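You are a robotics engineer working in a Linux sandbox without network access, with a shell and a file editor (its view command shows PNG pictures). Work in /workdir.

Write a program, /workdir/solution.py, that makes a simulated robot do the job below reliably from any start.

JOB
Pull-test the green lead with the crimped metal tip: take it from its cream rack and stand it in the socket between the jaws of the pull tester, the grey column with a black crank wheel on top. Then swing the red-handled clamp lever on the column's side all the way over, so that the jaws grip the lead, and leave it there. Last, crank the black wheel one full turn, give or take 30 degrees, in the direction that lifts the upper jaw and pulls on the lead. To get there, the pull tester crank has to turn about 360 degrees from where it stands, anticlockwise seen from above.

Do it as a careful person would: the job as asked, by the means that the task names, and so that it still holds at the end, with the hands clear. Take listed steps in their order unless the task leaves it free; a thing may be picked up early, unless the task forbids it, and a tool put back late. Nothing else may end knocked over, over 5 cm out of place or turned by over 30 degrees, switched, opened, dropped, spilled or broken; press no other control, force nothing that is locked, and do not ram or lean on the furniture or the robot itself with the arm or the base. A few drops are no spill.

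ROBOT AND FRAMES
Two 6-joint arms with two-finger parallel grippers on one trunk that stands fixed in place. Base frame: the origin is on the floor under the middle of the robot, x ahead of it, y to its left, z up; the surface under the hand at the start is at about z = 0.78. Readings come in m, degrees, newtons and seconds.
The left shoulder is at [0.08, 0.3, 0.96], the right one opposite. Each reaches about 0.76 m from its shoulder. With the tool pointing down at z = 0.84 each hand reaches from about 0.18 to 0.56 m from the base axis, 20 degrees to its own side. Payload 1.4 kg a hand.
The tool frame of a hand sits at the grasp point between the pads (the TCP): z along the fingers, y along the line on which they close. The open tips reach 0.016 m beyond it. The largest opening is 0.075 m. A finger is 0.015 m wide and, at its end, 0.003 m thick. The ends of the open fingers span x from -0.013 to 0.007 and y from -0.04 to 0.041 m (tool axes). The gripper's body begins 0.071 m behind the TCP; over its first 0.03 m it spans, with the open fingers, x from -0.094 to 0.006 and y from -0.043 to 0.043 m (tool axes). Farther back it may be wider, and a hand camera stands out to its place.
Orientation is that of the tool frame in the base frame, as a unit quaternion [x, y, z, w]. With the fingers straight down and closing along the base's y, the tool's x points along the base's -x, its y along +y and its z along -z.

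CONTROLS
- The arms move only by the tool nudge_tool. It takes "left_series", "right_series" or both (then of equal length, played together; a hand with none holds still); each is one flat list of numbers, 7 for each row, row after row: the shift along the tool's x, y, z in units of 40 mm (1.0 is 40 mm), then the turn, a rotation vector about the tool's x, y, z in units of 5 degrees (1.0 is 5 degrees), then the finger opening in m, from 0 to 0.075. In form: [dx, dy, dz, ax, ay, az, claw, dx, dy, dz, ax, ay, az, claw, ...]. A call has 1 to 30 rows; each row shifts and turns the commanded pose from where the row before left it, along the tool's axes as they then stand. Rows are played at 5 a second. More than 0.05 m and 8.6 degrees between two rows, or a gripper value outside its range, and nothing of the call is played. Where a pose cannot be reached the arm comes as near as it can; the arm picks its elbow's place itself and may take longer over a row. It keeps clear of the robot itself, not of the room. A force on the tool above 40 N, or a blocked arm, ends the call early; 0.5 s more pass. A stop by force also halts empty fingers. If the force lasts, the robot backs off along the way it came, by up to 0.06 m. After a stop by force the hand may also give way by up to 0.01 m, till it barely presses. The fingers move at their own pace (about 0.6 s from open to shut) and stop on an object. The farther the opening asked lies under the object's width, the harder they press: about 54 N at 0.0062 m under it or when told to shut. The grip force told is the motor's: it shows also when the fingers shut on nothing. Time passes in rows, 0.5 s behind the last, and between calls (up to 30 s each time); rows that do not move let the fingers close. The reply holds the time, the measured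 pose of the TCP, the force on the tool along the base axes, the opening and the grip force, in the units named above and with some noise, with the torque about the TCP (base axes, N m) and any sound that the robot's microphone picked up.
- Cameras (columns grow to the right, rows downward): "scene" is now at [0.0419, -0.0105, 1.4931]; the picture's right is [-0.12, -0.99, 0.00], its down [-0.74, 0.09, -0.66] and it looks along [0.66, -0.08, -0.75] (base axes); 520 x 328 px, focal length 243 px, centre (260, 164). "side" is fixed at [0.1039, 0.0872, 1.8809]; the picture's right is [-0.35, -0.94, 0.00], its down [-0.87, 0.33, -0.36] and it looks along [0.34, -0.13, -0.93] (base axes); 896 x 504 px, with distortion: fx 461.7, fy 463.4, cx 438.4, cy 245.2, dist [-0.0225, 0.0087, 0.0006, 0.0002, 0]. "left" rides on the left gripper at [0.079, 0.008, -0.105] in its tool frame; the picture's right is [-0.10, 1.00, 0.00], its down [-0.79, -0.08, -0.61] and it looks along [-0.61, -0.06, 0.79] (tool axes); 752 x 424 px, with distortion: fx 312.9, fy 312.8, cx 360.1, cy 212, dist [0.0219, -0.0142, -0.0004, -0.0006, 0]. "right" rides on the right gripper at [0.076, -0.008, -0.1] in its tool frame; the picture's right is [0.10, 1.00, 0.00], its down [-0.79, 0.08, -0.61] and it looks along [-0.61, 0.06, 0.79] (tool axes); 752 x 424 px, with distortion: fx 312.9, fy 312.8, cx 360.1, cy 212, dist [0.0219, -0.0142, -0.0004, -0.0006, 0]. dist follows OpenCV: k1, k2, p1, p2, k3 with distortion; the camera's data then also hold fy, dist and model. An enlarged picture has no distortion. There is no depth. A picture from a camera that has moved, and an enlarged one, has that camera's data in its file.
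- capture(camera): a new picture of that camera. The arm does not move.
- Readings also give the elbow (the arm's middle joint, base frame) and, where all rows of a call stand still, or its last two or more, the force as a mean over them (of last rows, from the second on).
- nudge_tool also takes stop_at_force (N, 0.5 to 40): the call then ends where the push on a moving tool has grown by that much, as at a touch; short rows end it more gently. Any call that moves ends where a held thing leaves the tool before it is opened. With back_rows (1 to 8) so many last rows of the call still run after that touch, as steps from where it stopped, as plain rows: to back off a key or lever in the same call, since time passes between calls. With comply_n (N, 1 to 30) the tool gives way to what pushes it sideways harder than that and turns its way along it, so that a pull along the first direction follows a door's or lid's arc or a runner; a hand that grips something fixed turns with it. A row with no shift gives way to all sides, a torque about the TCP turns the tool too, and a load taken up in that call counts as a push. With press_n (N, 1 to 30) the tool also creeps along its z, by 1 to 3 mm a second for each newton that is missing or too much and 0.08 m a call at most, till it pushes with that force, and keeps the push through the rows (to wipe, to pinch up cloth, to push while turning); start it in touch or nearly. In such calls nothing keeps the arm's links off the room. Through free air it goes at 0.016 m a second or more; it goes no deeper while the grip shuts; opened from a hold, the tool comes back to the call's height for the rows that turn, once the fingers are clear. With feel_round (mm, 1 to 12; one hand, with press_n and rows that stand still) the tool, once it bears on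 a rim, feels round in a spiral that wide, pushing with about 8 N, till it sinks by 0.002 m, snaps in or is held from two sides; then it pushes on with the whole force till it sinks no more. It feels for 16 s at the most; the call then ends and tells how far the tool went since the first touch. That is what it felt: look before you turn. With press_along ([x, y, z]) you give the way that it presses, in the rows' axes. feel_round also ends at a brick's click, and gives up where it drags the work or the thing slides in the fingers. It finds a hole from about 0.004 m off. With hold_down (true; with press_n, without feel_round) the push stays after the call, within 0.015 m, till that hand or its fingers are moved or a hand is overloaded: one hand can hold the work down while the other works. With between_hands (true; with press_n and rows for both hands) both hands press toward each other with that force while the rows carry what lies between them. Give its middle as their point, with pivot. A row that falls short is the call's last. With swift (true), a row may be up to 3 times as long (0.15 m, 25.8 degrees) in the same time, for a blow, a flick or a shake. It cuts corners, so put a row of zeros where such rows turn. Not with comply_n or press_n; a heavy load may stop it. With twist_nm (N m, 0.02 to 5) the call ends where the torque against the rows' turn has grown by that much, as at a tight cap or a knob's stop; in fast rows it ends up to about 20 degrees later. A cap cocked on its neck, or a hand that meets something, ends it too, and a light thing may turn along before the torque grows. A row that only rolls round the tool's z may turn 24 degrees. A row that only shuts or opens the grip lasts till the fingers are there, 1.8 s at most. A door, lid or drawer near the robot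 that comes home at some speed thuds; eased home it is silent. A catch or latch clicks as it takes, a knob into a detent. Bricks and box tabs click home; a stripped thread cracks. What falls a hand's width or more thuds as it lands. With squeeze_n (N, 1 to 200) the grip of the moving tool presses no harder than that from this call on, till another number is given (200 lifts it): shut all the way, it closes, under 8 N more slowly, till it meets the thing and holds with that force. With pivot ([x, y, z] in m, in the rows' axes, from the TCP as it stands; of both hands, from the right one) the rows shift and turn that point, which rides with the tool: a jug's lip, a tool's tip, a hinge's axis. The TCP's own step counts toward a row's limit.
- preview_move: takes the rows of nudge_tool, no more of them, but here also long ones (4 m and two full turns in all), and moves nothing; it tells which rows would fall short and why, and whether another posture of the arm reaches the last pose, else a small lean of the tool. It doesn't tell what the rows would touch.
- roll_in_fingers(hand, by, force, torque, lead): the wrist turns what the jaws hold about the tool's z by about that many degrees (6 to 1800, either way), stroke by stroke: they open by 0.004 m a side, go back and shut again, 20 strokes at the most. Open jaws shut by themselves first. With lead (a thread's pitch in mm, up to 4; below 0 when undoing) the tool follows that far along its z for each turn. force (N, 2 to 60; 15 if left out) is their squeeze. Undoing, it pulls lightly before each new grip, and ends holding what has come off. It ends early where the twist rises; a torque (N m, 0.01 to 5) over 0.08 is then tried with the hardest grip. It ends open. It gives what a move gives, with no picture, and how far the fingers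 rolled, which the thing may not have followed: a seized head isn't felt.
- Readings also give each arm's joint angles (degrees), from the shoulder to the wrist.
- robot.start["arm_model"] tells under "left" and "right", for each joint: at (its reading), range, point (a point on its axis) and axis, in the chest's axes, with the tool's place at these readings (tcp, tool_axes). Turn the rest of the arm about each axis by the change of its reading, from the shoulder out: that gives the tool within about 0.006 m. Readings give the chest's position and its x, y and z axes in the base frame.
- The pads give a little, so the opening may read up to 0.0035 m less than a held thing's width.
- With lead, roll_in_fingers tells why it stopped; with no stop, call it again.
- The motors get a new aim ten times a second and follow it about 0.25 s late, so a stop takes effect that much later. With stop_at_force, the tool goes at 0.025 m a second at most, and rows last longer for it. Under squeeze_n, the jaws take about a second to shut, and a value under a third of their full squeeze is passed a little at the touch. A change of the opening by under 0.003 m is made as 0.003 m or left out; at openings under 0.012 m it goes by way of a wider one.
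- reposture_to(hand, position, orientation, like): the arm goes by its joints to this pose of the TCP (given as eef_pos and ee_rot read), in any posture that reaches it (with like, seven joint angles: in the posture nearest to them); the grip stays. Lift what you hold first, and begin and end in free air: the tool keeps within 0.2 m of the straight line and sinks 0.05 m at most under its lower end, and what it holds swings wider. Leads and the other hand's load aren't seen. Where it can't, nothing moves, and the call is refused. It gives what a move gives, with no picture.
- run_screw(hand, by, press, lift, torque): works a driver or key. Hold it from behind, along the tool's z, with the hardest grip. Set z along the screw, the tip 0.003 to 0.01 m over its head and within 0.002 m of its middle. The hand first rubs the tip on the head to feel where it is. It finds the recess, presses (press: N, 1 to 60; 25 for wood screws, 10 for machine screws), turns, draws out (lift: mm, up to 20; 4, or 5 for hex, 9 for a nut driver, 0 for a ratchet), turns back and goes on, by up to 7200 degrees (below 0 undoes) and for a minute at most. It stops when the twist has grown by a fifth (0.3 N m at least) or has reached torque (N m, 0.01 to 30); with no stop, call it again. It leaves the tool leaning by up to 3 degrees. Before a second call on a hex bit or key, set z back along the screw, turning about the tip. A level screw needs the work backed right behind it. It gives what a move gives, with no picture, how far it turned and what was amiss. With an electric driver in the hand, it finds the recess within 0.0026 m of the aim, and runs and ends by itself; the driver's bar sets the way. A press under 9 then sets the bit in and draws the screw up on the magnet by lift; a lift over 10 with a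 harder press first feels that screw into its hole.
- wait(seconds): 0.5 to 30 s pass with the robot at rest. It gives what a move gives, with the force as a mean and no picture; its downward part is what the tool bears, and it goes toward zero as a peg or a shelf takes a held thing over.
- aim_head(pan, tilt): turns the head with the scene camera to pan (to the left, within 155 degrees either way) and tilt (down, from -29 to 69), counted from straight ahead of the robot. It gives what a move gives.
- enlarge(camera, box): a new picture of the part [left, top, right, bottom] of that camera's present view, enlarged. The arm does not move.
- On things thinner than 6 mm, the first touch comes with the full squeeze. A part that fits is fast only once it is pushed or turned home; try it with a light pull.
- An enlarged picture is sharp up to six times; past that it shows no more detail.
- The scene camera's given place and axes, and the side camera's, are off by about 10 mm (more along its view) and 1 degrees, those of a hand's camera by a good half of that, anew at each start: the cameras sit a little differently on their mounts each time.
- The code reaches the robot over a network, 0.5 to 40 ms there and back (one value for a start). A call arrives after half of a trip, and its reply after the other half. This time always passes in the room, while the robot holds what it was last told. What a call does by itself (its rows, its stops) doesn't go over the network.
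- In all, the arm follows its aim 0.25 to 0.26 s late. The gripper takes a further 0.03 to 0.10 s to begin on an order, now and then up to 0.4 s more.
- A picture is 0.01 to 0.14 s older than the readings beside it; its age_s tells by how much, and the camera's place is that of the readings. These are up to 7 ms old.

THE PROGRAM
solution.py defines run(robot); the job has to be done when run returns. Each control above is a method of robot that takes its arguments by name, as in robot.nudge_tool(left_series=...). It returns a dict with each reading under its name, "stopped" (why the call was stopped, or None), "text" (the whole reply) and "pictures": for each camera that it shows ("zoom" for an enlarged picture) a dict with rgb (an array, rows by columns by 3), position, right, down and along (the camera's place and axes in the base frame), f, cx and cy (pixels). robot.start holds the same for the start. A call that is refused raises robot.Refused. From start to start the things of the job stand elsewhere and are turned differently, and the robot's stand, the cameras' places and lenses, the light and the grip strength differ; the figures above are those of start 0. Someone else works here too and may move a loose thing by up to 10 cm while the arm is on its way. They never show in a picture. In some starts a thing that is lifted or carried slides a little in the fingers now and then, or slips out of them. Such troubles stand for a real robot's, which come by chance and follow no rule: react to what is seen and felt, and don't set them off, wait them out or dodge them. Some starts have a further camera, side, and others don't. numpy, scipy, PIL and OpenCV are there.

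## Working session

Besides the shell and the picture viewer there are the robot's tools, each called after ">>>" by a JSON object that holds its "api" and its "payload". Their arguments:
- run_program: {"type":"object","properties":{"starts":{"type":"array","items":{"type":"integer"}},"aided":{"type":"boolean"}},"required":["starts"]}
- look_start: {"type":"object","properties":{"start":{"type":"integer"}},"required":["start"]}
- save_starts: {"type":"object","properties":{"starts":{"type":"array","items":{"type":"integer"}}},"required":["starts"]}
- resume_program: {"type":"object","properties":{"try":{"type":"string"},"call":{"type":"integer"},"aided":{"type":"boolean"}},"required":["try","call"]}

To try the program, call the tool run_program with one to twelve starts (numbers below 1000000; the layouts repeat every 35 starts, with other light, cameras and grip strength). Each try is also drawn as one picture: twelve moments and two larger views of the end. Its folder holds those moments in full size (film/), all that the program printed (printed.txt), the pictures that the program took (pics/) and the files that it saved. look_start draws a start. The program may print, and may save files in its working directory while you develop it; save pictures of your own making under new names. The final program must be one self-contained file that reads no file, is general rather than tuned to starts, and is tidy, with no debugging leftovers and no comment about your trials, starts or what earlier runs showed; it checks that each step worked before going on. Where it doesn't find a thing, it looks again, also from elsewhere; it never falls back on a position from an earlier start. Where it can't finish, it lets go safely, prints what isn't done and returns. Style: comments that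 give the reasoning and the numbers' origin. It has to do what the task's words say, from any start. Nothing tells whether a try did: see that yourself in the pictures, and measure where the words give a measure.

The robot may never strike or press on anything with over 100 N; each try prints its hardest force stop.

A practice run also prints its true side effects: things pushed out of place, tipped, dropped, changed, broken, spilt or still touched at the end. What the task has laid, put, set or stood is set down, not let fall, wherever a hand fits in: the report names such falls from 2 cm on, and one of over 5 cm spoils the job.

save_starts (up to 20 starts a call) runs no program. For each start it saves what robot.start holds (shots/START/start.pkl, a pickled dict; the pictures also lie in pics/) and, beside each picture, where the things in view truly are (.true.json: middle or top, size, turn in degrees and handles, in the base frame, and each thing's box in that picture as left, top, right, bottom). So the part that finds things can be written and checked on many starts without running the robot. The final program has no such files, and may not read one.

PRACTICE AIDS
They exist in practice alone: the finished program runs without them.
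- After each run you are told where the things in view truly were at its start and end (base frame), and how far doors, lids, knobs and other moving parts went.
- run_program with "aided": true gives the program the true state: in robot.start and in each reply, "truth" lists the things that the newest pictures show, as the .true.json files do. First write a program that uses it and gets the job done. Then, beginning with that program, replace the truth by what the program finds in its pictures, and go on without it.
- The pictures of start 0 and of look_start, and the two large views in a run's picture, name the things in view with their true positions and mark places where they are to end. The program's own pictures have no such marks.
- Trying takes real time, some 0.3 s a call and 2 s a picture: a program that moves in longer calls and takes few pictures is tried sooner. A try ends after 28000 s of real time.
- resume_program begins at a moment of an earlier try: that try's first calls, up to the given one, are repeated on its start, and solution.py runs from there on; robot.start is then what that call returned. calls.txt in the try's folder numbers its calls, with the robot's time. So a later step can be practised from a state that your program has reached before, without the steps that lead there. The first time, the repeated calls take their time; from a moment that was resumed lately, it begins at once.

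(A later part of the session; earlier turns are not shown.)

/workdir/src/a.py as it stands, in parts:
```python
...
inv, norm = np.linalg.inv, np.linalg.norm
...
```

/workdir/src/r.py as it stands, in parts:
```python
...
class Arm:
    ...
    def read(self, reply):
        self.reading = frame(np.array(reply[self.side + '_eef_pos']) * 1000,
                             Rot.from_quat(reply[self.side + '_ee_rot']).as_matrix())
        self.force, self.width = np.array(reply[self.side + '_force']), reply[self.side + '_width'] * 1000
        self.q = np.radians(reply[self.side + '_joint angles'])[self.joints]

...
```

```bash
cd /workdir; cat > dev/stats.py <<'E'
import re,glob,sys,numpy as np
np.set_printoptions(precision=1,suppress=True,linewidth=200)
num=lambda l:[float(x) for x in re.findall(r'-?\d+\.?\d*',l)]
for r in sys.argv[1:]:
  for d in sorted(glob.glob(f'/workdir/runs/{r}_*'),key=lambda d:int(d.split('start')[1])):
    L=open(d+'/log.txt').read().split('\n')
    mv=[np.abs(num(l.split('moved')[1])[:6]).max() for l in L if 'stereo' in l]
    looks=[num(l)[1] for l in L if ' look ' in l]
    sv=[num(l)[-1] for l in L if ' survey ' in l]
    cal=[num(l)[1] for l in L if ' calib ' in l]
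    st=[num(l)[-1] for l in L if ' stands ' in l]
    tip=[np.array(num(l)[1:4]) for l in L if ' tip ' in l]
    ins=[np.array(num(l)[1:4]) for l in L if 'stereo' in l][1:2]
    rel=[num(l)[3] for l in L if 'release at' in l]
    push=max([num(l)[2] for l in L if ' drive ' in l] or [0])
    F=max(np.linalg.norm(num(l.split(' F[')[1])[:3]) for l in L if ' F[' in l)
    ev=sum('MISSED' in l for l in L),sum('!! st' in l for l in L),sum('reach' in l for l in L),sum(' go ' in l and 'False' in l for l in L)
    print(d.split('start')[1].rjust(4),'slide %.1f'%max(mv or [0]),'look %.2f/%d'%(min(looks),len(looks)),'cal %.2f'%min(cal),'sv',' '.join('%.2f'%s for s in sv[:6]),'tip',*tip,'foot',*ins,'rel',*rel,'collar',*st,'push %.0f F %.0f'%(push,F),ev)
E
python3 dev/stats.py 023
```

```text
   1 slide 0.9 look 0.29/18 cal 0.52 sv 0.47 0.60 0.48 tip [ 1.  -0.2 -9.6] foot [-1.1  1.6 54.5] rel 15.7 collar 94.1 push 20 F 27 (0, 0, 0, 0)
   2 slide 1.1 look 0.27/18 cal 0.59 sv 0.41 0.64 0.41 tip [ 0.5 -0.2 -8.7] foot [-0.7  2.3 54.4] rel 15.1 collar 93.7 push 23 F 32 (0, 0, 0, 0)
   3 slide 2.5 look 0.28/18 cal 0.65 sv 0.48 0.51 0.47 tip [ 0.1 -0.8 -9.2] foot [-2.4  1.  55.3] rel 14.1 collar 98.9 push 13 F 17 (0, 0, 0, 0)
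   4 slide 1.0 look 0.28/18 cal 0.54 sv 0.44 0.58 0.46 tip [ 0.2  0.2 -9.1] foot [-1.1  0.3 55.7] rel 12.4 collar 99.2 push 13 F 16 (0, 0, 0, 0)
   5 slide 1.1 look 0.25/18 cal 0.72 sv 0.45 0.51 0.46 tip [ 0.9 -0.4 -9.5] foot [-0.4  1.7 55.8] rel 13.8 collar 93.6 push 20 F 30 (0, 0, 0, 0)
   7 slide 1.7 look 0.26/18 cal 0.66 sv 0.46 0.58 0.47 tip [ 0.6 -0.7 -7.4] foot [-0.7  1.5 54.9] rel 9.4 collar 98.1 push 22 F 29 (0, 0, 0, 0)
   9 slide 0.9 look 0.29/18 cal 0.70 sv 0.40 0.48 0.41 tip [ 0.1  0.1 -7.6] foot [-1.2  0.9 56.3] rel 12.8 collar 98.2 push 22 F 29 (0, 0, 0, 0)
  11 slide 1.6 look 0.25/18 cal 0.56 sv 0.41 0.53 0.42 tip [ 0.5  1.5 -7. ] foot [-2.7  1.1 54.7] rel 12.1 collar 98.8 push 19 F 26 (0, 0, 0, 0)
  14 slide 0.9 look 0.24/18 cal 0.66 sv 0.48 0.60 0.49 tip [-0.3  0.  -8.1] foot [-1.8  1.2 54.8] rel 11.0 collar 100.3 push 20 F 24 (0, 0, 0, 0)
  15 slide 1.0 look 0.26/18 cal 0.69 sv 0.46 0.50 0.45 tip [ 0.1  0.6 -9. ] foot [-1.2  2.7 55.1] rel 13.3 collar 94.7 push 14 F 20 (0, 0, 0, 0)
  16 slide 0.9 look 0.26/18 cal 0.63 sv 0.43 0.54 0.43 tip [ 0.3  1.4 -8.6] foot [-1.4  2.7 52. ] rel 13.9 collar 98.3 push 18 F 27 (0, 0, 0, 0)
  18 slide 1.2 look 0.31/18 cal 0.57 sv 0.46 0.60 0.46 tip [ 1.1  1.2 -7.8] foot [-2.3  1.3 52.8] rel 11.8 collar 98.6 push 20 F 23 (0, 0, 0, 0)
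```

View /workdir/runs/023_start16/film.png

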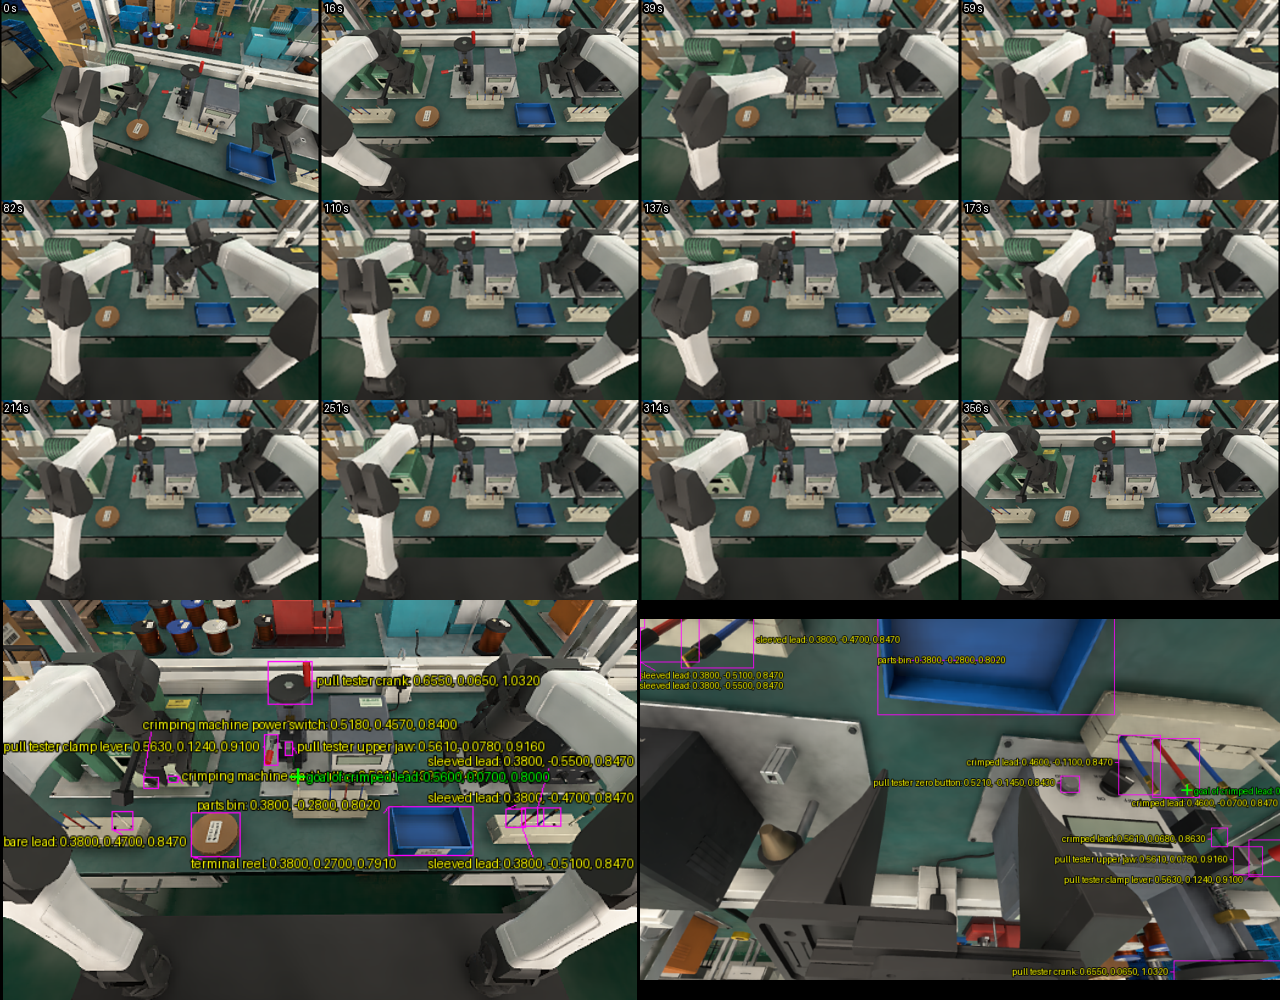

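```bash
cd /workdir && wc -l src/*.py solution.py && cat build.sh && cat src/a.py && cat src/j.py
```

```text
   283 src/a.py
   205 src/b.py
   406 src/j.py
    69 src/m.py
   164 src/r.py
   105 src/v.py
  1068 solution.py
  2300 total
#!/bin/bash
cd /workdir; cat src/a.py src/m.py src/v.py src/r.py src/j.py "$@" > solution.py; python3 -c "import ast;ast.parse(open('/workdir/solution.py').read())" && cd /tmp && python3 -c "exec(open('/workdir/solution.py').read())"
"""Pull-test the green crimped lead: stand it in the tester's socket, throw the clamp lever, crank one turn.

The socket leaves the lead 2 mm of play a side, while the arm's readings are off by many millimetres and some
degrees. So the hand's camera finds the rack and the tester by their edges before each fine move, and the move
is made relative to what it saw. Lengths are in mm, angles in degrees unless said otherwise, poses are 4 x 4.
"""
import itertools

import cv2
import numpy as np
from scipy.optimize import least_squares
from scipy.spatial import ConvexHull
from scipy.spatial.transform import Rotation as Rot

inv, norm = np.linalg.inv, np.linalg.norm


class Stuck(Exception):
    """The job cannot go on; the text says why."""


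# ---------------------------------------------------------------- poses

def unit(v):
    return v / norm(v, axis=-1, keepdims=True)


def turn(axis, degrees):
    return Rot.from_euler(axis, degrees, degrees=True).as_matrix()


def frame(place=(0, 0, 0), axes=np.eye(3)):
    pose = np.eye(4)
    pose[:3, :3], pose[:3, 3] = axes, place
    return pose


def aimed(place, heading, pitch):
    """A tool pose whose fingers point along heading (to the left of x) and pitch (down), and close level."""
    return frame(place, turn('z', heading) @ turn('y', pitch - 90) @ np.diag([-1, 1, -1]))


def carry(pose, points):
    return np.asarray(points, float) @ pose[:3, :3].T + pose[:3, 3]


def gap(a, b):
    """Shift and turn (a rotation vector, radians) from pose a to pose b."""
    return np.r_[b[:3, 3] - a[:3, 3], Rot.from_matrix(b[:3, :3] @ a[:3, :3].T).as_rotvec()]


def moved(pose, step):
    return frame(pose[:3, 3] + step[:3], Rot.from_rotvec(step[3:]).as_matrix() @ pose[:3, :3])


def bearing(way):
    return np.degrees(np.arctan2(way[1], way[0]))


def nearest(angle, to, period=360):
    """The angle, give or take whole periods, that lies nearest to another."""
    return to + (angle - to + period / 2) % period - period / 2


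# ---------------------------------------------------------------- finding a known shape in a picture

def block(x0, x1, y0, y1, z0, z1, bevel):
    """Corners of a box with bevelled edges."""
    mid = np.array([x0 + x1, y0 + y1, z0 + z1]) / 2
    half = np.array([x1 - x0, y1 - y0, z1 - z0]) / 2
    return np.array([mid + np.array(s) * (half - bevel * (np.arange(3) != k))
                     for s in itertools.product((-1, 1), repeat=3) for k in range(3)])


def post(x, y, z0, z1, radius, sides=24):
    """Corners of an upright cylinder."""
    return np.array([[x + radius * np.cos(t), y + radius * np.sin(t), z]
                     for t in np.arange(sides) * 2 * np.pi / sides for z in (z0, z1)])


class Shape:
    """Convex parts, each as its corners and the spacing of samples along its edges (0: it only hides others)."""

    def __init__(self, parts, centre):
        self.centre = np.array(centre, float)
        self.planes, rows = [], []
        for k, (corners, spacing) in enumerate(parts):
            hull = ConvexHull(corners)
            self.planes.append(np.unique(hull.equations.round(5), axis=0))
            for i, (facet, neighbours) in enumerate(zip(hull.simplices, hull.neighbors)):
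                for m, j in enumerate(neighbours):
                    n1, n2 = hull.equations[i, :3], hull.equations[j, :3]
                    if j < i or n1 @ n2 > 0.9999 or not spacing:
                        continue
                    a, b = corners[np.delete(facet, m)]
                    n = int(norm(b - a) / spacing + 0.4)
                    rows += [np.r_[a + (b - a) * (s + 0.5) / n, unit(b - a), n1, n2, k] for s in range(n)]
        rows = np.array(rows)
        self.at, self.way, self.n1, self.n2 = (rows[:, i:i + 3] for i in (0, 3, 6, 9))
        self.part = rows[:, 12]
        self.crease = (self.n1 * self.n2).sum(1) < 0.85     # faces that meet at over 30 degrees differ in shade

    def hidden(self, points, eye, own=None):
        """Which points lie behind a part (other than their own), seen from eye."""
        sight = eye - points
        out = np.zeros(len(points), bool)
        for k, planes in enumerate(self.planes):
            rate = sight @ planes[:, :3].T
            rate[np.abs(rate) < 1e-9] = 1e-9
            t = -(points @ planes[:, :3].T + planes[:, 3] + 0.05) / rate
            enter = np.where(rate < 0, t, 0).max(1).clip(0)
            leave = np.where(rate > 0, t, 1).min(1)
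            out |= (enter < leave) & (True if own is None else own != k)
        return out

    def edges(self, eye):
        """The edge samples that show from eye, their directions, and which of them are on a part's outline."""
        sight = eye - self.at
        f1, f2 = (sight * self.n1).sum(1) > 0, (sight * self.n2).sum(1) > 0
        i = np.flatnonzero((f1 != f2) | (f1 & f2 & self.crease))
        i = i[~self.hidden(self.at[i], eye, self.part[i])]
        return self.at[i], self.way[i], (f1 != f2)[i]


class View:
    """An undistorted picture and its camera's pose as the robot tells it (axes: right, down, along)."""

    def __init__(self, picture):
        self.f, self.c = picture['f'], np.array([picture['cx'], picture['cy']])
        self.rgb = np.ascontiguousarray(picture['rgb'])
        self.size = np.array(self.rgb.shape[1::-1])
        if 'dist' in picture:
            lens, ideal = (np.array([[self.f, 0, self.c[0]], [0, fy, self.c[1]], [0, 0, 1]])
                           for fy in (picture['fy'], self.f))
            maps = cv2.initUndistortRectifyMap(lens, np.array(picture['dist']), None, ideal,
                                               self.rgb.shape[1::-1], cv2.CV_32FC1)
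            self.rgb = cv2.remap(self.rgb, *maps, cv2.INTER_CUBIC, borderMode=cv2.BORDER_REPLICATE)
        axes = Rot.from_matrix([picture['right'], picture['down'], picture['along']]).as_matrix().T
        self.pose = frame(np.array(picture['position']) * 1000, axes)
        self.fields = {}

    def pixel(self, local):
        return self.c + self.f * local[..., :2] / local[..., 2:].clip(1)

    def ray(self, uv):
        return unit(np.r_[(uv - self.c) / self.f, 1])

    def holds(self, uv, margin):
        return ((uv > margin) & (uv < self.size - 1 - margin)).all(-1)

    def field(self, blur):
        """Edge strength, and cosine and sine of twice the edge's direction, whatever the light's strength."""
        if blur not in self.fields:
            image = np.sqrt(self.rgb / max(np.percentile(self.rgb, 95), 1)).astype(np.float32)
            image = cv2.GaussianBlur(image, (0, 0), blur)
            gx, gy = (cv2.Scharr(image, cv2.CV_32F, *d) * blur / 32 for d in ((1, 0), (0, 1)))
            xx, yy, xy = (gx * gx).sum(2), (gy * gy).sum(2), (gx * gy).sum(2)
            size = np.sqrt(xx + yy) + 1e-6
            self.fields[blur] = np.dstack([size, (xx - yy) / size ** 2, 2 * xy / size ** 2]).astype(np.float32)
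        return self.fields[blur]


def sample(image, uv):
    uv = np.asarray(uv, np.float32)
    return cv2.remap(np.asarray(image, np.float32), uv[..., 0], uv[..., 1], cv2.INTER_LINEAR)


class Fit:
    """A camera's pose in the frame of a shape, found by laying the shape's edges on those of the picture."""

    def __init__(self, view, shape, camera):
        self.view, self.shape, self.camera, self.score = view, shape, camera, 0

    @property
    def eye(self):
        return self.camera[:3, 3]

    def local(self, points):
        return carry(inv(self.camera), points)

    def pixel(self, points):
        return self.view.pixel(self.local(points))

    def outline(self):
        """The edge samples in view: in the camera's frame, as pixels, their normals in the picture, weights."""
        points, ways, rim = self.shape.edges(self.eye)
        X, W = self.local(points), ways @ self.camera[:3, :3]
        X[:, 2] = X[:, 2].clip(1)
        uv = self.view.pixel(X)
        along = W[:, :2] - X[:, :2] / X[:, 2:] * W[:, 2:]
        keep = self.view.holds(uv, 2) & (norm(along, axis=1) > 0.2)
        return X[keep], uv[keep], unit(along[keep])[:, ::-1] * [1, -1], np.where(rim[keep], 1, 0.5)

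    def move(self, step):
        """Turn (radians) and shift the shape in the camera's axes."""
        self.camera = self.camera @ inv(frame(step[3:], Rot.from_rotvec(step[:3]).as_matrix()))

    def profiles(self, reach, blur):
        """For each sample: how a step moves it across its edge, and the picture's edges along that line."""
        X, uv, n, weight = self.outline()
        if len(X) < 50:
            raise LookupError('the shape is out of view')
        g = np.c_[n, -(n * X[:, :2]).sum(1) / X[:, 2]] * self.view.f / X[:, 2:]
        d = np.arange(-reach, reach + 0.1, 0.5)
        m = sample(self.view.field(blur), uv[:, None] + d[:, None] * n[:, None])
        agree = m[..., 1] * (n[:, :1] ** 2 - n[:, 1:] ** 2) + m[..., 2] * 2 * n[:, :1] * n[:, 1:]
        return np.c_[np.cross(X, g), g], weight, d, m[..., 0], agree

    def search(self, spread):
        """Cross-entropy search for the step, some spread pixels long, that puts most samples on like edges."""
        J, weight, d, size, agree = self.profiles(3 * spread, round(max(0.9, spread / 3.5), 1))
        table = size / (size + 0.03) * agree * np.abs(agree) * weight[:, None]      # faint edges count nearly in full
        table[:, [0, -1]] = 0
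        cov = inv(J.T @ J / len(J) / spread ** 2 * 2 + np.diag([0.1 ** -2] * 3 + [15. ** -2] * 3))
        rng, mean, rows = np.random.default_rng(0), np.zeros(6), np.arange(len(J))
        for _ in range(10):
            steps = mean + rng.standard_normal((200, 6)) @ np.linalg.cholesky(cov).T
            cells = np.rint((steps @ J.T - d[0]) * 2).astype(int).clip(0, len(d) - 1)
            best = steps[np.argsort(-table[rows, cells].sum(1))[:25]]
            cov = 0.3 * cov + 0.7 * (best - mean).T @ (best - mean) / len(best)
            mean = best.mean(0)
        self.move(mean)

    def polish(self, reach):
        """Least squares to the edges within reach pixels; score is the share of the samples that lie on one."""
        J, weight, d, size, agree = self.profiles(4, 0.9)
        mid, before, after = size[:, 1:-1], size[:, :-2], size[:, 2:]
        peak = (mid > before) & (mid >= after) & (agree[:, 1:-1] > 0.7) & (mid > 0.008)     # 0.008: above the grain
        where = d[1:-1] + 0.25 * (after - before) / np.maximum(2 * mid - before - after, 1e-9)
        worth = peak * mid / (mid + 0.02) * (1 - (where / reach) ** 2).clip(0) ** 2
        pick = np.arange(len(J)), worth.argmax(1)
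        w, miss = worth[pick] * weight, np.where(worth[pick] > 0, where[pick], 0)
        self.move(np.linalg.solve((J.T * w) @ J + np.diag([0.01 ** -2] * 3 + [2. ** -2] * 3), (J.T * w) @ miss))
        self.score = w.sum() / weight.sum()

    def refine(self):
        try:
            for spread in (7, 3.5, 1.75):
                self.search(spread)
            for reach in (2.5, 2, 1.5, 1.5, 1.2, 1.2):
                self.polish(reach)
        except LookupError:
            self.score = 0
        return self


def matches(view, shape, cameras, shift):
    """Slide the shape's outline, as each camera pose would see it, by up to shift pixels; best matches first."""
    edges = view.field(1.2)
    edges = cv2.GaussianBlur(edges[..., 1:] * (edges[..., :1] / (edges[..., :1] + 0.03)), (0, 0), 1.5)[::2, ::2]
    pad = int(shift / 2)
    padded = np.pad(edges, ((pad, pad), (pad, pad), (0, 0)))
    found = []
    for camera in cameras:
        fit = Fit(view, shape, camera)
        _, uv, n, weight = fit.outline()
        if len(uv) < 50:
            continue
        cell = np.rint(uv / 2).astype(int)
        (left, top), (right, bottom) = cell.min(0), cell.max(0) + 1
        stamp = np.zeros((bottom - top, right - left, 2), np.float32)
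        np.add.at(stamp, (cell[:, 1] - top, cell[:, 0] - left),
                  np.c_[n[:, 0] ** 2 - n[:, 1] ** 2, 2 * n[:, 0] * n[:, 1]] * weight[:, None] / weight.sum())
        match = cv2.matchTemplate(padded[top:bottom + 2 * pad, left:right + 2 * pad], stamp, cv2.TM_CCORR)
        for _ in range(2):
            _, score, _, (x, y) = cv2.minMaxLoc(match)
            match[max(y - 4, 0):y + 5, max(x - 4, 0):x + 5] = -1
            sight = view.ray(fit.pixel(shape.centre) + 2 * np.array([x - pad, y - pad]))
            swing = Rot.from_rotvec(np.cross(sight, unit(fit.local(shape.centre)))).as_matrix()
            found.append(Fit(view, shape, camera @ frame(axes=swing)))
            found[-1].score = score
    return sorted(found, key=lambda fit: -fit.score)


def find(view, shape, camera, slack=0.17, rolls=(-4, 0, 4), scales=(0.93, 1, 1.07)):
    """The best Fit near a guess that may be off by slack (radians), by the rolls and by the scales."""
    back = camera[:3, 3] - shape.centre
    cameras = [frame(shape.centre + back / scale,
                     Rot.from_rotvec(unit(back) * np.radians(roll)).as_matrix() @ camera[:3, :3])
               for roll in rolls for scale in scales]
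    fits = [fit.refine() for fit in matches(view, shape, cameras, slack * view.f)[:4]]
    return max(fits, key=lambda fit: fit.score, default=Fit(view, shape, camera))



# ---------------------------------------------------------------- the job

class Lost(Stuck):
    """The lead is not where it was held or put."""


class Job:
    """The left hand does the work; the right one lends its camera for a second view of the lead."""
    # Least share of edge samples that a true fit puts on edges; false fits get about half of what true ones do.
    LEAST = {RACK: 0.27, OPEN_TESTER: 0.19, CLAMPED_TESTER: 0.19, FAR_RACK: 0.34, FAR_TESTER: 0.25}
    HEAD_AIMS = ((0, 57), (20, 62), (-20, 62), (0, 45))     # the first shows the bench from its edge to its back

    def __init__(self, robot):
        self.robot = robot
        self.left, self.right = (Arm(robot.start, side, self.call) for side in ('left', 'right'))
        self.tester = self.rack = self.pocket = None
        self.jaws = OPEN_TESTER
        self.hold = None            # the lead's foot and axis (z) in the left tool's frame, while it is held

    def call(self, control, **arguments):
        reply = getattr(self.robot, control)(**arguments)
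        self.left.read(reply)
        self.right.read(reply)
        return reply

    def move(self, arm, *goals, step=30):
        if not arm.go(*goals, step=step):
            raise Stuck(f'the {arm.side} hand does not get to where it is sent')

    def park(self):
        """Both hands to their ready places: up and back first, since all that stands tall is ahead of them."""
        for arm in (self.right, self.left):
< truncated lines 329-403 >
...   arm.shift(self.tester[:3, :3] @ [-8, 0, 12], step=8)
        raise Stuck(f'the {arm.side} camera does not find the tester')

    def look_at_rack(self):
        """The rack is loose, so it is put where it is seen; its level corrects the left hand's height and slant."""
        arm = self.left
        fit = self.look(arm, RACK, self.rack)
        if fit:
            self.rack = on_bench(fit, arm.pose @ arm.mount, BENCH, 360)
            arm.correct(self.rack @ fit.camera @ inv(arm.mount))
        return fit

    def find_tester(self):
        arm = self.left
        self.calibrate(arm)
        self.calibrate(self.right)
        self.tester, self.crank_start, _ = self.survey_tester()
        # Head camera and arm disagree by up to 45 mm, so the hand first looks from where nothing is that near.
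        arm.claw = 24
        self.move(arm, arm.ready, self.tester @ aimed([-110, 20, 230], -10, 55))
        self.look_at_tester(arm)
        # One slant serves rack and socket: the steepest that is in reach, since the hand's camera hangs under the
        # fingers and has to clear the rack's other leads. Beyond 48 the gripper's body nears the crank wheel.
        for self.pitch, self.heading in ((48, 0), (46, 0), (44, -5), (42, -10), (40, -15), (38, -25), (35, -30)):
            goal = self.tester @ aimed([0, 0, 185], self.heading, self.pitch)
            if np.degrees(norm(gap(goal, arm.in_reach(goal))[3:])) < 0.5:
                break
        self.note('pitch', self.pitch, self.heading)

    # ---- taking the lead

    def green_top(self, fit):
        """The pocket of the green crimped lead and the top of its blade, in the rack's frame; None if not there."""
        for pocket in POCKETS:
            foot, neck, share = trace(fit, RACK_BLOCK, pocket, pocket + [0, 0, SLEEVE], 9)
            point = collar(fit, foot, neck, 12) if share > 0.5 else None
            self.note('green', pocket[1], share, point) if share > 0.2 else 0
            if point is not None:
                # The collar's height is known, so its line of sight tells how the lead leans in depth, too.
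                ray = point - fit.eye
                neck = fit.eye + ray * (pocket[2] + SLEEVE - fit.eye[2]) / ray[2]
                if norm((neck - pocket)[:2]) < 9:       # a pocket lets it lean no more; a bare lead's sleeve is longer
                    return pocket, pocket + unit(neck - pocket) * LENGTH
        return None

    def take_from_rack(self):
        """Pinch the green lead's blade and lift it clear; False if the rack isn't here or doesn't hold it."""
        arm = self.left

        def over(point, pitch=self.pitch):
            return aimed(carry(self.rack, point), np.clip(bearing(self.rack[:3, 0]), -30, 30), pitch) @ frame(-TIP)

        def off():
            return carry(inv(self.rack) @ arm.pose, TIP) - top

        arm.claw = 24               # 11 mm of room a side, and short of the neighbours 40 mm away
        goals = [over([-30, 0, 170], 70)]       # steep, to have the whole rack in view
        for _ in range(6):
            fit = arm.go(*goals, step=20) and self.look_at_rack()
            found = fit and self.green_top(fit)
            if not found:
                return False
            self.pocket, top = found
            if (np.abs(off()) < [9, 9, 25]).all():
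                # The flats of the blade keep the lead from rocking; a short hold lets it go deep in the socket.
                arm.lower(TIP, carry(self.rack, top - [0, 0, 9]))
                if self.look_at_rack() and (np.abs(off() + [0, 0, 9]) < [4, 5, 3]).all():
                    self.note('tip', off())
                    arm.grip(0)
                    self.look_at_rack()
                    upright = turn('z', bearing(arm.pose[:3, 2]))
                    self.hold = inv(arm.pose) @ frame(carry(self.rack, self.pocket), upright)
                    arm.shift([0, 0, 70], step=10)
                    arm.shift(self.rack[:3, 0] * 35 + [0, 0, 10])       # out of the row, before any move along it
                    return True
                arm.shift([0, 0, 30])
            goals = [over(top + [0, 0, 30]), over(top + [0, 0, 16])]
        return False

    def take(self):
        def allowed(pose):          # clear of the tester's plate, and not before the neighbouring machines
            x, y, _ = carry(inv(self.tester), pose[:3, 3])
            return x < -70 and abs(y) < 350

        for _ in range(2):
            self.park()
            for self.rack, _ in self.survey(RACK_BLOCK, FAR_RACK, BENCH, 180, range(-90, 90, 9), allowed):
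                if self.take_from_rack():
                    return
                self.park()
        raise Stuck('the green crimped lead is not found')

    def put_back(self):
        """Return a lead that is still held to its pocket."""
        arm = self.left

        def at(place):
            return self.rack @ frame(self.pocket + place) @ inv(self.hold)

        arm.shift([0, 0, max(at([0, 0, 80])[2, 3] - arm.pose[2, 3], 0)], step=8)
        arm.shift(self.tester[:3, 0] * -35, step=8)
        arm.go(at([35, 0, 80]), at([0, 0, 80]), step=15)
        for _ in range(4):
            self.look_at_rack()
            arm.go(at([0, 0, 64]), step=8)
            if arm.lower(self.hold[:3, 3], carry(self.rack, self.pocket + [0, 0, 4]), 3)[2] > -25:  # it is 40 deep
                break
        arm.grip(24)
        arm.shift([0, 0, 50])
        self.hold = None

    # ---- standing it in the socket

    def held_line(self):
        return carry(inv(self.tester) @ self.left.pose @ self.hold, [[0, 0, 0], [0, 0, SLEEVE]])

    def measure_hold(self, reach):
        """Where the lead sits in the fingers: its line from both hands' cameras, its height from the collar."""
        fits = [self.look_at_tester(self.left)]
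        foot, neck = self.held_line()
        fits.append(self.zoom('right', self.look_at_tester(self.right), (foot + neck) / 2, 2))
        normals, levels = [], []
        for fit in fits:
            a, b, share = trace(fit, self.jaws, foot, neck, reach)
            self.note('  trace', a, b, share)
            if share < 0.5:
                raise Lost('the lead has left the fingers')
            normals.append(unit(np.cross(a - fit.eye, b - fit.eye)))
            levels.append(normals[-1] @ fit.eye)
        foot, neck = (np.linalg.solve(normals + [[0, 0, 1]], levels + [point[2]]) for point in (foot, neck))
        up, point = unit(neck - foot), collar(fits[0], foot, neck, 12)
        foot = (neck if point is None else point) - SLEEVE * up
        self.note('stereo', foot, foot + SLEEVE * up, 'moved', foot - self.held_line()[0], foot + SLEEVE * up - self.held_line()[1], point is not None)
        side = unit(np.cross((inv(self.tester) @ self.left.pose @ self.hold)[:3, 1], up))
        self.hold = inv(self.left.pose) @ self.tester @ frame(foot, np.c_[side, np.cross(up, side), up])
        return foot

    def with_foot_at(self, place, lean=0):
        return self.tester @ frame(place, turn('x', -lean) @ turn('z', self.heading)) @ inv(self.hold)

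    def lower_foot(self, place, *how):
        return self.left.lower(self.hold[:3, 3], carry(self.tester, place), *how)

    def standing(self, fit):
        """Whether the picture shows the green lead upright between the jaws, as high as the socket's floor puts it."""
        foot, neck, share = trace(fit, self.jaws, np.zeros(3), np.array([0, 0, SLEEVE]), 10)
        point = collar(fit, foot, neck, 25) if share > 0.5 else None
        self.note('stands', foot, neck, share, point)
        return point is not None and abs(point[2] - SLEEVE) < 8

    def stand(self):
        arm = self.left
        # The lead goes into the middle of the open jaws from the front, its foot 23 over the socket's rim.
        self.move(arm, self.with_foot_at([-70, 4.5, 70]))
        self.look_at_tester(arm)
        self.move(arm, self.with_foot_at([-45, 4.5, 68]))
        # The right camera looks across the left one's line of sight, from over the tester's box.
        self.move(self.right, self.right.ready, self.tester @ aimed([-120, -150, 210], 60, 50))
        self.measure_hold(25)
        # At each step down the wrist sets off before the elbow and swings the foot forward, so the aim is short of
        # the hole's middle. If the foot lands on the rim, it is lifted and the aim varied.
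        for x, y in 2 * [(-1.5, 0), (-2.5, 0), (-1.5, -1), (-1, 0.5)]:
            # Leaning 1.5 degrees to the left keeps the lead's top off the fixed jaws, which flank the hole.
            self.move(arm, self.with_foot_at([x, 2, 72], 1.5), step=8)
            self.look_at_tester(arm)
            self.lower_foot([x, y, RIM + 10])
            self.measure_hold(8)
            self.lower_foot([x, y, RIM - 9], 2.5, 7)
            foot = self.measure_hold(8)
            if foot[2] < RIM - 4 and np.abs(foot[:2]).max() < 4.5:
                break
            self.note('MISSED')
        else:
            raise Stuck('the lead does not go into the socket')
        # Down till the fingers are just over the upper jaws; the socket guides the last centimetre.
        self.lower_foot([-1, 0, max(JAW_TOP + 2 - carry(inv(self.hold), TIP)[2], 2)])
        self.note('release at', self.held_line())
        arm.grip(16)
        self.hold = None
        arm.shift(self.tester[:3, :3] @ [-30, 0, 40], step=15)
        if not self.standing(self.look_at_tester(arm)):
            raise Lost('the lead does not stand in the socket')
        self.move(self.right, self.right.ready)

    def load(self):
        self.find_tester()
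        self.take()
        self.stand()

    # ---- the lever

    def throw_lever(self):
        arm, angle = self.left, 0

        def grasp(angle, up=0):
            # The fingers point about along the handle, toward its pivot, and so close along the way that it goes.
            place = round_about(LEVER_PIVOT + [0, 0, 3 + up], LEVER_OPEN + angle, 68)
            return self.tester @ aimed(place, -60 + 50 * angle / LEVER_SWING, 45)

        for _ in range(3):
            arm.claw = 40
            self.move(arm, grasp(angle, 70), grasp(angle, 30))
            self.look_at_tester(arm)
            arm.lower(np.zeros(3), grasp(angle)[:3, 3], 8)
            self.look_at_tester(arm)
            arm.grip(0)
            reached = arm.drive(grasp, angle, LEVER_SWING + 10, 7)      # aimed past its stop, to be sure to get there
            arm.grip(36)
            arm.shift([0, 0, 60], step=15)
            self.jaws = CLAMPED_TESTER if reached > LEVER_SWING / 2 else OPEN_TESTER
            fit = self.look_at_tester(arm)
            seen = lever_angle(fit)
            self.note('lever', reached, seen)
            self.note('  clamped', trace(fit, self.jaws, np.zeros(3), np.array([0, 0, SLEEVE]), 10))
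            angle = reached if seen is None else seen
            if angle > LEVER_SWING - 5:
                return
        raise Stuck('the lever does not go all the way over')

    # ---- the crank

    def stroke(self, arm, heading, angle, end, approach):
        """Take the knob from angle to end, let go, and give the angle at which it is then seen."""
        middle = (angle + end) / 2
        # The knob is fixed in the wheel, so the hand swings with it. On the far side the fingertips hold it,
        # which spares 8 mm of reach.
        short = 8 * np.cos(np.radians(middle + bearing(self.tester[:3, 0]) - heading))

        def grasp(angle):
            place = carry(self.tester, round_about(CRANK_AXIS + [0, 0, KNOB_TOP - 16], angle, CRANK_ARM))
            return aimed(place, heading + 0.8 * np.clip(angle - middle, -25, 25), 20) @ frame([0, 0, -short])

        goal = arm.in_reach(grasp(angle))
        self.move(arm, *[goal @ frame([0, 0, -35])] * approach, goal, step=10)
        arm.settle(goal, 5)
        self.note('stroke', angle, end, gap(arm.pose, grasp(angle)) * [1, 1, 1, 57, 57, 57])
        arm.grip(0, squeeze_n=25)
        angle = arm.drive(grasp, angle, end, 12)
        arm.grip(50)
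        knob = knob_place(self.glance(arm, self.jaws, self.tester), angle, 35, 8)
        arm.note('knob', angle, knob)
        if knob is None:            # the wheel can hide it from a low hand; the hand's own angle has to do then
            return angle
        arm.offset -= self.tester[:3, :3] @ round_about(0, knob[0], knob[1] - CRANK_ARM)    # it is on its circle
        return knob[0]

    def crank(self):
        """Strokes of some 45 degrees, as far as the wrist can swing; the head camera has the last word."""
        angle, end = self.crank_start, self.crank_start + 360
        hub = carry(self.tester, CRANK_AXIS + [0, 0, KNOB_TOP])
        arm = min(self.left, self.right, key=lambda arm: norm(hub - arm.points[0]))
        heading = bearing(hub - arm.points[0])      # straight from the shoulder, as the knob is near the reach's end
        if arm is self.right:
            self.park()
        for _ in range(5):
            arm.claw = 50
            self.move(arm, aimed(round_about(hub - [0, 0, 40], heading, -140), heading, 32),
                      aimed(round_about(hub - [0, 0, 10], heading, -105), heading, 28))
            self.look_at_tester(arm)
            for count in range(12):
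                before, rest = angle, end - angle
                # A stroke falls some 4 degrees short of its aim, as the fingers and the arm give.
                aim = angle + 4 * np.sign(rest) + rest / np.ceil(abs(rest) / 46)
                angle = self.stroke(arm, heading, angle, aim, approach=count == 0)
                if (end - angle) * np.sign(rest) < 8 or abs(angle - before) < 10:
                    break
            arm.shift(arm.pose[:3, 2] * -40, step=15)
            self.park()
            _, angle, lever = self.survey_tester(angle)
            if lever is not None and lever < LEVER_SWING - 8:
                raise Stuck('the lever has not stayed over')
            if abs(end - angle) < 15:       # half of what the job allows
                return
        raise Stuck(f'the crank has turned by {angle - self.crank_start:.0f} degrees')

    def withdraw(self):
        """After a failure: leave nothing in the hands, and get them clear."""
        if self.hold is not None:
            self.put_back()
        self.left.grip(max(self.left.claw, 24))
        self.park()


def run(robot):
    job = Job(robot)
    steps = [(job.load, 'the lead is not in the socket'), (job.throw_lever, 'the lever is not over'),
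             (job.crank, 'the crank has not made its one turn')]
    try:
        while steps:
            steps[0][0]()
            steps.pop(0)
        print('Done: the lead is clamped in the tester, and the crank has made one turn.')
    except (Stuck, robot.Refused) as trouble:
        print(f'Not done ({trouble}):', '; '.join(missing for _, missing in steps))
        try:
            job.withdraw()
        except robot.Refused as refusal:
            print('The hands could not be withdrawn:', refusal)
```

```bash
cd /workdir && cat src/r.py && cat dev/dbg.py
```

```text
# ---------------------------------------------------------------- the arms

class Arm:
    """One arm. reading is the tool's pose as the motors tell it, pose the same as corrected by the last look,
    aim the commanded pose."""
    STIFFNESS = np.array([80, 80, 80, 10, 10, 10]) * 1000.      # N mm per radian: force read over joint lag

    def __init__(self, start, side, call):
        self.side, self.call = side, call
        model = start['arm_model'][side]
        self.joints = [i for i, (low, high) in enumerate(model['range']) if high > low]
        chest = frame(np.array(start['chest position']) * 1000, np.array(start['chest axes']).T)
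        self.axes = unit(np.array(model['axis'])[self.joints]) @ chest[:3, :3].T
        self.points = carry(chest, np.array(model['point'])[self.joints] * 1000)
        self.zero = np.radians(model['at'])[self.joints]
        self.low, self.high = np.radians(model['range'])[self.joints].T
        self.low[2] = np.radians(33)            # the elbow is straight at 14: the rest gains 7 mm and steers badly
        self.tool = chest @ frame(np.array(model['tcp']) * 1000,
                                  Rot.from_matrix(np.array(model['tool_axes']).T).as_matrix())
        self.offset, self.twist = np.zeros(3), np.eye(4)
        self.read(start)
        self.aim, self.claw = self.reading, min(self.width, 75)
        self.told_mount = self.mount = inv(self.reading) @ View(start['pictures'][side]).pose
        # Over its starting place the hand is clear of everything and out of the head camera's way.
        self.ready = aimed(self.reading[:3, 3] + [0, 0, 100], 0, 78)

    def read(self, reply):
        self.reading = frame(np.array(reply[self.side + '_eef_pos']) * 1000,
                             Rot.from_quat(reply[self.side + '_ee_rot']).as_matrix())
        self.force, self.width = np.array(reply[self.side + '_force']), reply[self.side + '_width'] * 1000
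        self.q = np.radians(reply[self.side + '_joint angles'])[self.joints]

    @property
    def pose(self):
        return frame(self.offset) @ self.reading @ self.twist

    def as_read(self, pose):
        return frame(-self.offset) @ pose @ self.twist.T

    def correct(self, pose):
        """The error of the readings is mostly the wrist's, so its turn rides with the tool."""
        self.offset = pose[:3, 3] - self.reading[:3, 3]
        self.twist = frame(axes=self.reading[:3, :3].T @ pose[:3, :3])

    def forward(self, q):
        """The tool's pose and Jacobian at joint angles q (radians)."""
        pose, axes, points = np.eye(4), [], []
        turns = Rot.from_rotvec(self.axes * (q - self.zero)[:, None]).as_matrix()
        for axis, point, R in zip(self.axes, self.points, turns):
            axes.append(pose[:3, :3] @ axis)
            points.append(carry(pose, point))
            pose = pose @ frame(point - R @ point, R)
        pose = pose @ self.tool
        return pose, np.c_[np.cross(axes, pose[:3, 3] - points), axes].T

    def solve(self, aim, q):
        """Joint angles near q for a pose as read. At the end of the reach the tool's slant gives way first."""
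        weight = np.repeat([1, 15], 3)
        return least_squares(lambda q: gap(aim, self.forward(q)[0]) * weight, np.clip(q, self.low, self.high),
                             lambda q: self.forward(q)[1] * weight[:, None], (self.low, self.high), max_nfev=60).x

    def in_reach(self, goal):
        """The goal, or the pose nearest to it that the arm can take."""
        return frame(self.offset) @ self.forward(self.solve(self.as_read(goal), self.q))[0] @ self.twist

    def play(self, aims, step=30, rest=2, **options):
        """Command the aims in turn, in rows of step mm and 6 degrees at most; False if the robot stopped short.

        Each row is kept within reach, since a stretched arm reads its own friction as a blow and stops.
        """
        rows, q = [], self.q
        for aim in aims:
            start, way = self.aim, gap(self.aim, aim)
            count = int(max(norm(way[:3]) / step, np.degrees(norm(way[3:])) / 6)) + 1
            for i in range(count):
                q = self.solve(moved(start, way * (i + 1) / count), q)
                last, self.aim = self.aim, self.forward(q)[0]
                row = gap(np.eye(4), inv(last) @ self.aim)
                parts = int(max(norm(row[:3]) / 45, np.degrees(norm(row[3:])) / 8)) + 1     # the robot's limits
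                rows += [[*row[:3] / parts / 40, *np.degrees(row[3:]) / parts / 5, self.claw / 1000]] * parts
        rows += [[0] * 6 + [self.claw / 1000]] * rest
        for i in range(0, len(rows), 30):
            series = {self.side + '_series': np.ravel(rows[i:i + 30]).tolist()}
            if self.call('nudge_tool', **series, **options)['stopped']:
                self.aim = self.reading         # a stop makes the measured pose the commanded one
                return False
        return True

    def go(self, *goals, step=30):
        """Through free air. Friction leaves the tool up to 10 mm and 2 degrees off; more is made up for once."""
        for _ in range(2):
            if not self.play([self.as_read(goal) for goal in goals], step):
                return False
            if norm(gap(self.pose, goals[-1])[:3]) < 15 and np.degrees(norm(gap(self.reading, self.aim)[3:])) < 3:
                return True
            self.aim, goals = self.reading, goals[-1:]
        return False

    def shift(self, way, step=30, rest=2):
        return self.play([frame(way) @ self.aim], step, rest)

    def grip(self, opening, **options):
        self.claw = opening
        self.play([], rest=4, **options)

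    def lower(self, point, goal, stride=4, patience=14):
        """Bring a point of the tool's frame down to a goal, and give what is left of the way.

        A steady descent keeps the joints' friction on one side, so the tool can be steered to a millimetre, which
        a move sideways alone cannot. It ends when the command has gone patience mm on and the point has not.
        """
        miss = goal - carry(self.pose, point)
        idle, best = 0, miss[2]
        while miss[2] < -1 and idle < patience:
            down = np.clip(-0.6 * miss[2], 1.5, stride)
            if not self.shift([*0.6 * np.clip(miss[:2], -stride, stride), -down], step=2, rest=1):
                break
            miss = goal - carry(self.pose, point)
            idle, best = (0, miss[2]) if miss[2] > best + 1 else (idle + down, best)
            self.note('   lower', miss, idle)
        return miss

    def settle(self, goal, within):
        for _ in range(2):
            miss = gap(self.pose, goal)
            if norm(miss[:3]) > within:
                self.play([moved(self.aim, 0.7 * miss)], step=5)

    def drive(self, path, angle, end, stride, most=24):
        """Take a gripped handle along path(degrees) from about angle toward end, and give the angle reached.

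        Sideways the arm yields 4 mm a newton, and far less along itself, so a stiff handle would lag and pull the
        hand off the path. The command is therefore led by the joint angles that make a push along the path. The
        push grows while the hand lags, up to most newtons; a handle that stands still under that is at its stop.
        """
        def reached():
            return min(angle + sense * np.arange(-20, 70), key=lambda a: norm(path(a)[:3, 3] - self.pose[:3, 3]))

        sense, push, stalls = np.sign(end - angle), 0, 0
        angle = reached()
        slack = frame(self.aim[:3, 3] - self.as_read(path(angle))[:3, 3])       # keeps the first force at zero
        for _ in range(40):
            if sense * (end - angle) < 2 or stalls == 2 or self.width < HANDLE:
                break
            ahead = angle + sense * min(stride, sense * (end - angle) + 2)
            way = unit(path(ahead + sense)[:3, 3] - path(ahead - sense)[:3, 3])
            q = self.solve(self.as_read(slack @ path(ahead)), self.q)
            q = np.clip(q + self.forward(q)[1][:3].T @ way * push / self.STIFFNESS, self.low, self.high)
            self.note('drive', angle, push)
            if not self.play([self.forward(q)[0]], step=8):
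                break
            last, angle = angle, reached()
            pressing = push >= most or norm(self.force) > most + 3      # the robot itself would stop at 40 N
            stalls = stalls + 1 if pressing and sense * (angle - last) < 1.5 else 0
            lag = (path(ahead)[:3, 3] - self.pose[:3, 3]) @ way
            push = np.clip(push + min(0.6 * (lag - 2), 0 if pressing else 4), 0, most)
        for _ in range(2):                      # unload the arm, or it would spring on when the fingers open
            self.play([self.reading], step=10)
        return reached()

    def note(self, *a):
        pass


np.set_printoptions(precision=1,suppress=True,linewidth=200)
_F=open('log.txt','w'); _S={'truth':{}, 'clock':0}
def _fmt(a):
    if isinstance(a,(float,np.floating)): return '%.2f'%a
    if isinstance(a,(tuple,list)): return '('+' '.join(_fmt(x) for x in a)+')'
    return str(a).replace('\n','')
def _tr():
    t=_S['truth']; o=''
    if 'pull tester clamp lever' in t: o+=' L%.1f'%t['pull tester clamp lever']['now']
    if 'pull tester crank' in t: o+=' C%.1f'%t['pull tester crank']['now']
    return o
def _note(self,*a):
    x=''
    if isinstance(self,Arm): x=' F%s w%.1f e%.0f'%(self.force,self.width,np.degrees(self.q[2]))+_tr()
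    print('%.0f'%_S['clock'],*[_fmt(v) for v in a],x,file=_F,flush=True)
Job.note=_note; Arm.note=_note
_call=Job.call
def _c(self,control,**k):
    r=_call(self,control,**k); _S['clock']=r['clock']; _S['n']=_S.get('n',0)+1
    if 'truth' in r:
        T={}
        for t in r['truth']: T.setdefault(t['name'],t)
        _S['truth']=T
    ex=[l for l in r['text'].split('\n') if l.strip() and not any(l.startswith(k) for k in('clock','stops so far','stopped in','left_','right_','chest','head','left joints','right joints'))]
    if r['stopped'] or ex: _note(self,'!!',(r['stopped'] or '')[:70],' | '.join(ex)[:400])
    return r
Job.call=_c
_go=Arm.go
def _g(self,*goals,**k):
    ok=_go(self,*goals,**k); _note(self,'go',self.side,ok,goals[-1][:3,3],gap(goals[-1],self.pose)*[1,1,1,57,57,57]); return ok
Arm.go=_g
_pic=Job.picture
def _p(self,cam):
    r=self.robot.capture(camera=cam)
    if 'truth' in r and self.hold is not None and cam=='left':
        for t in r['truth']:
            if t['name']=='crimped lead': _note(self,'    true lead',np.array(t['centre'])*1000,t['tilt']); break
    return View(r['pictures'][cam])
Job.picture=_p
```

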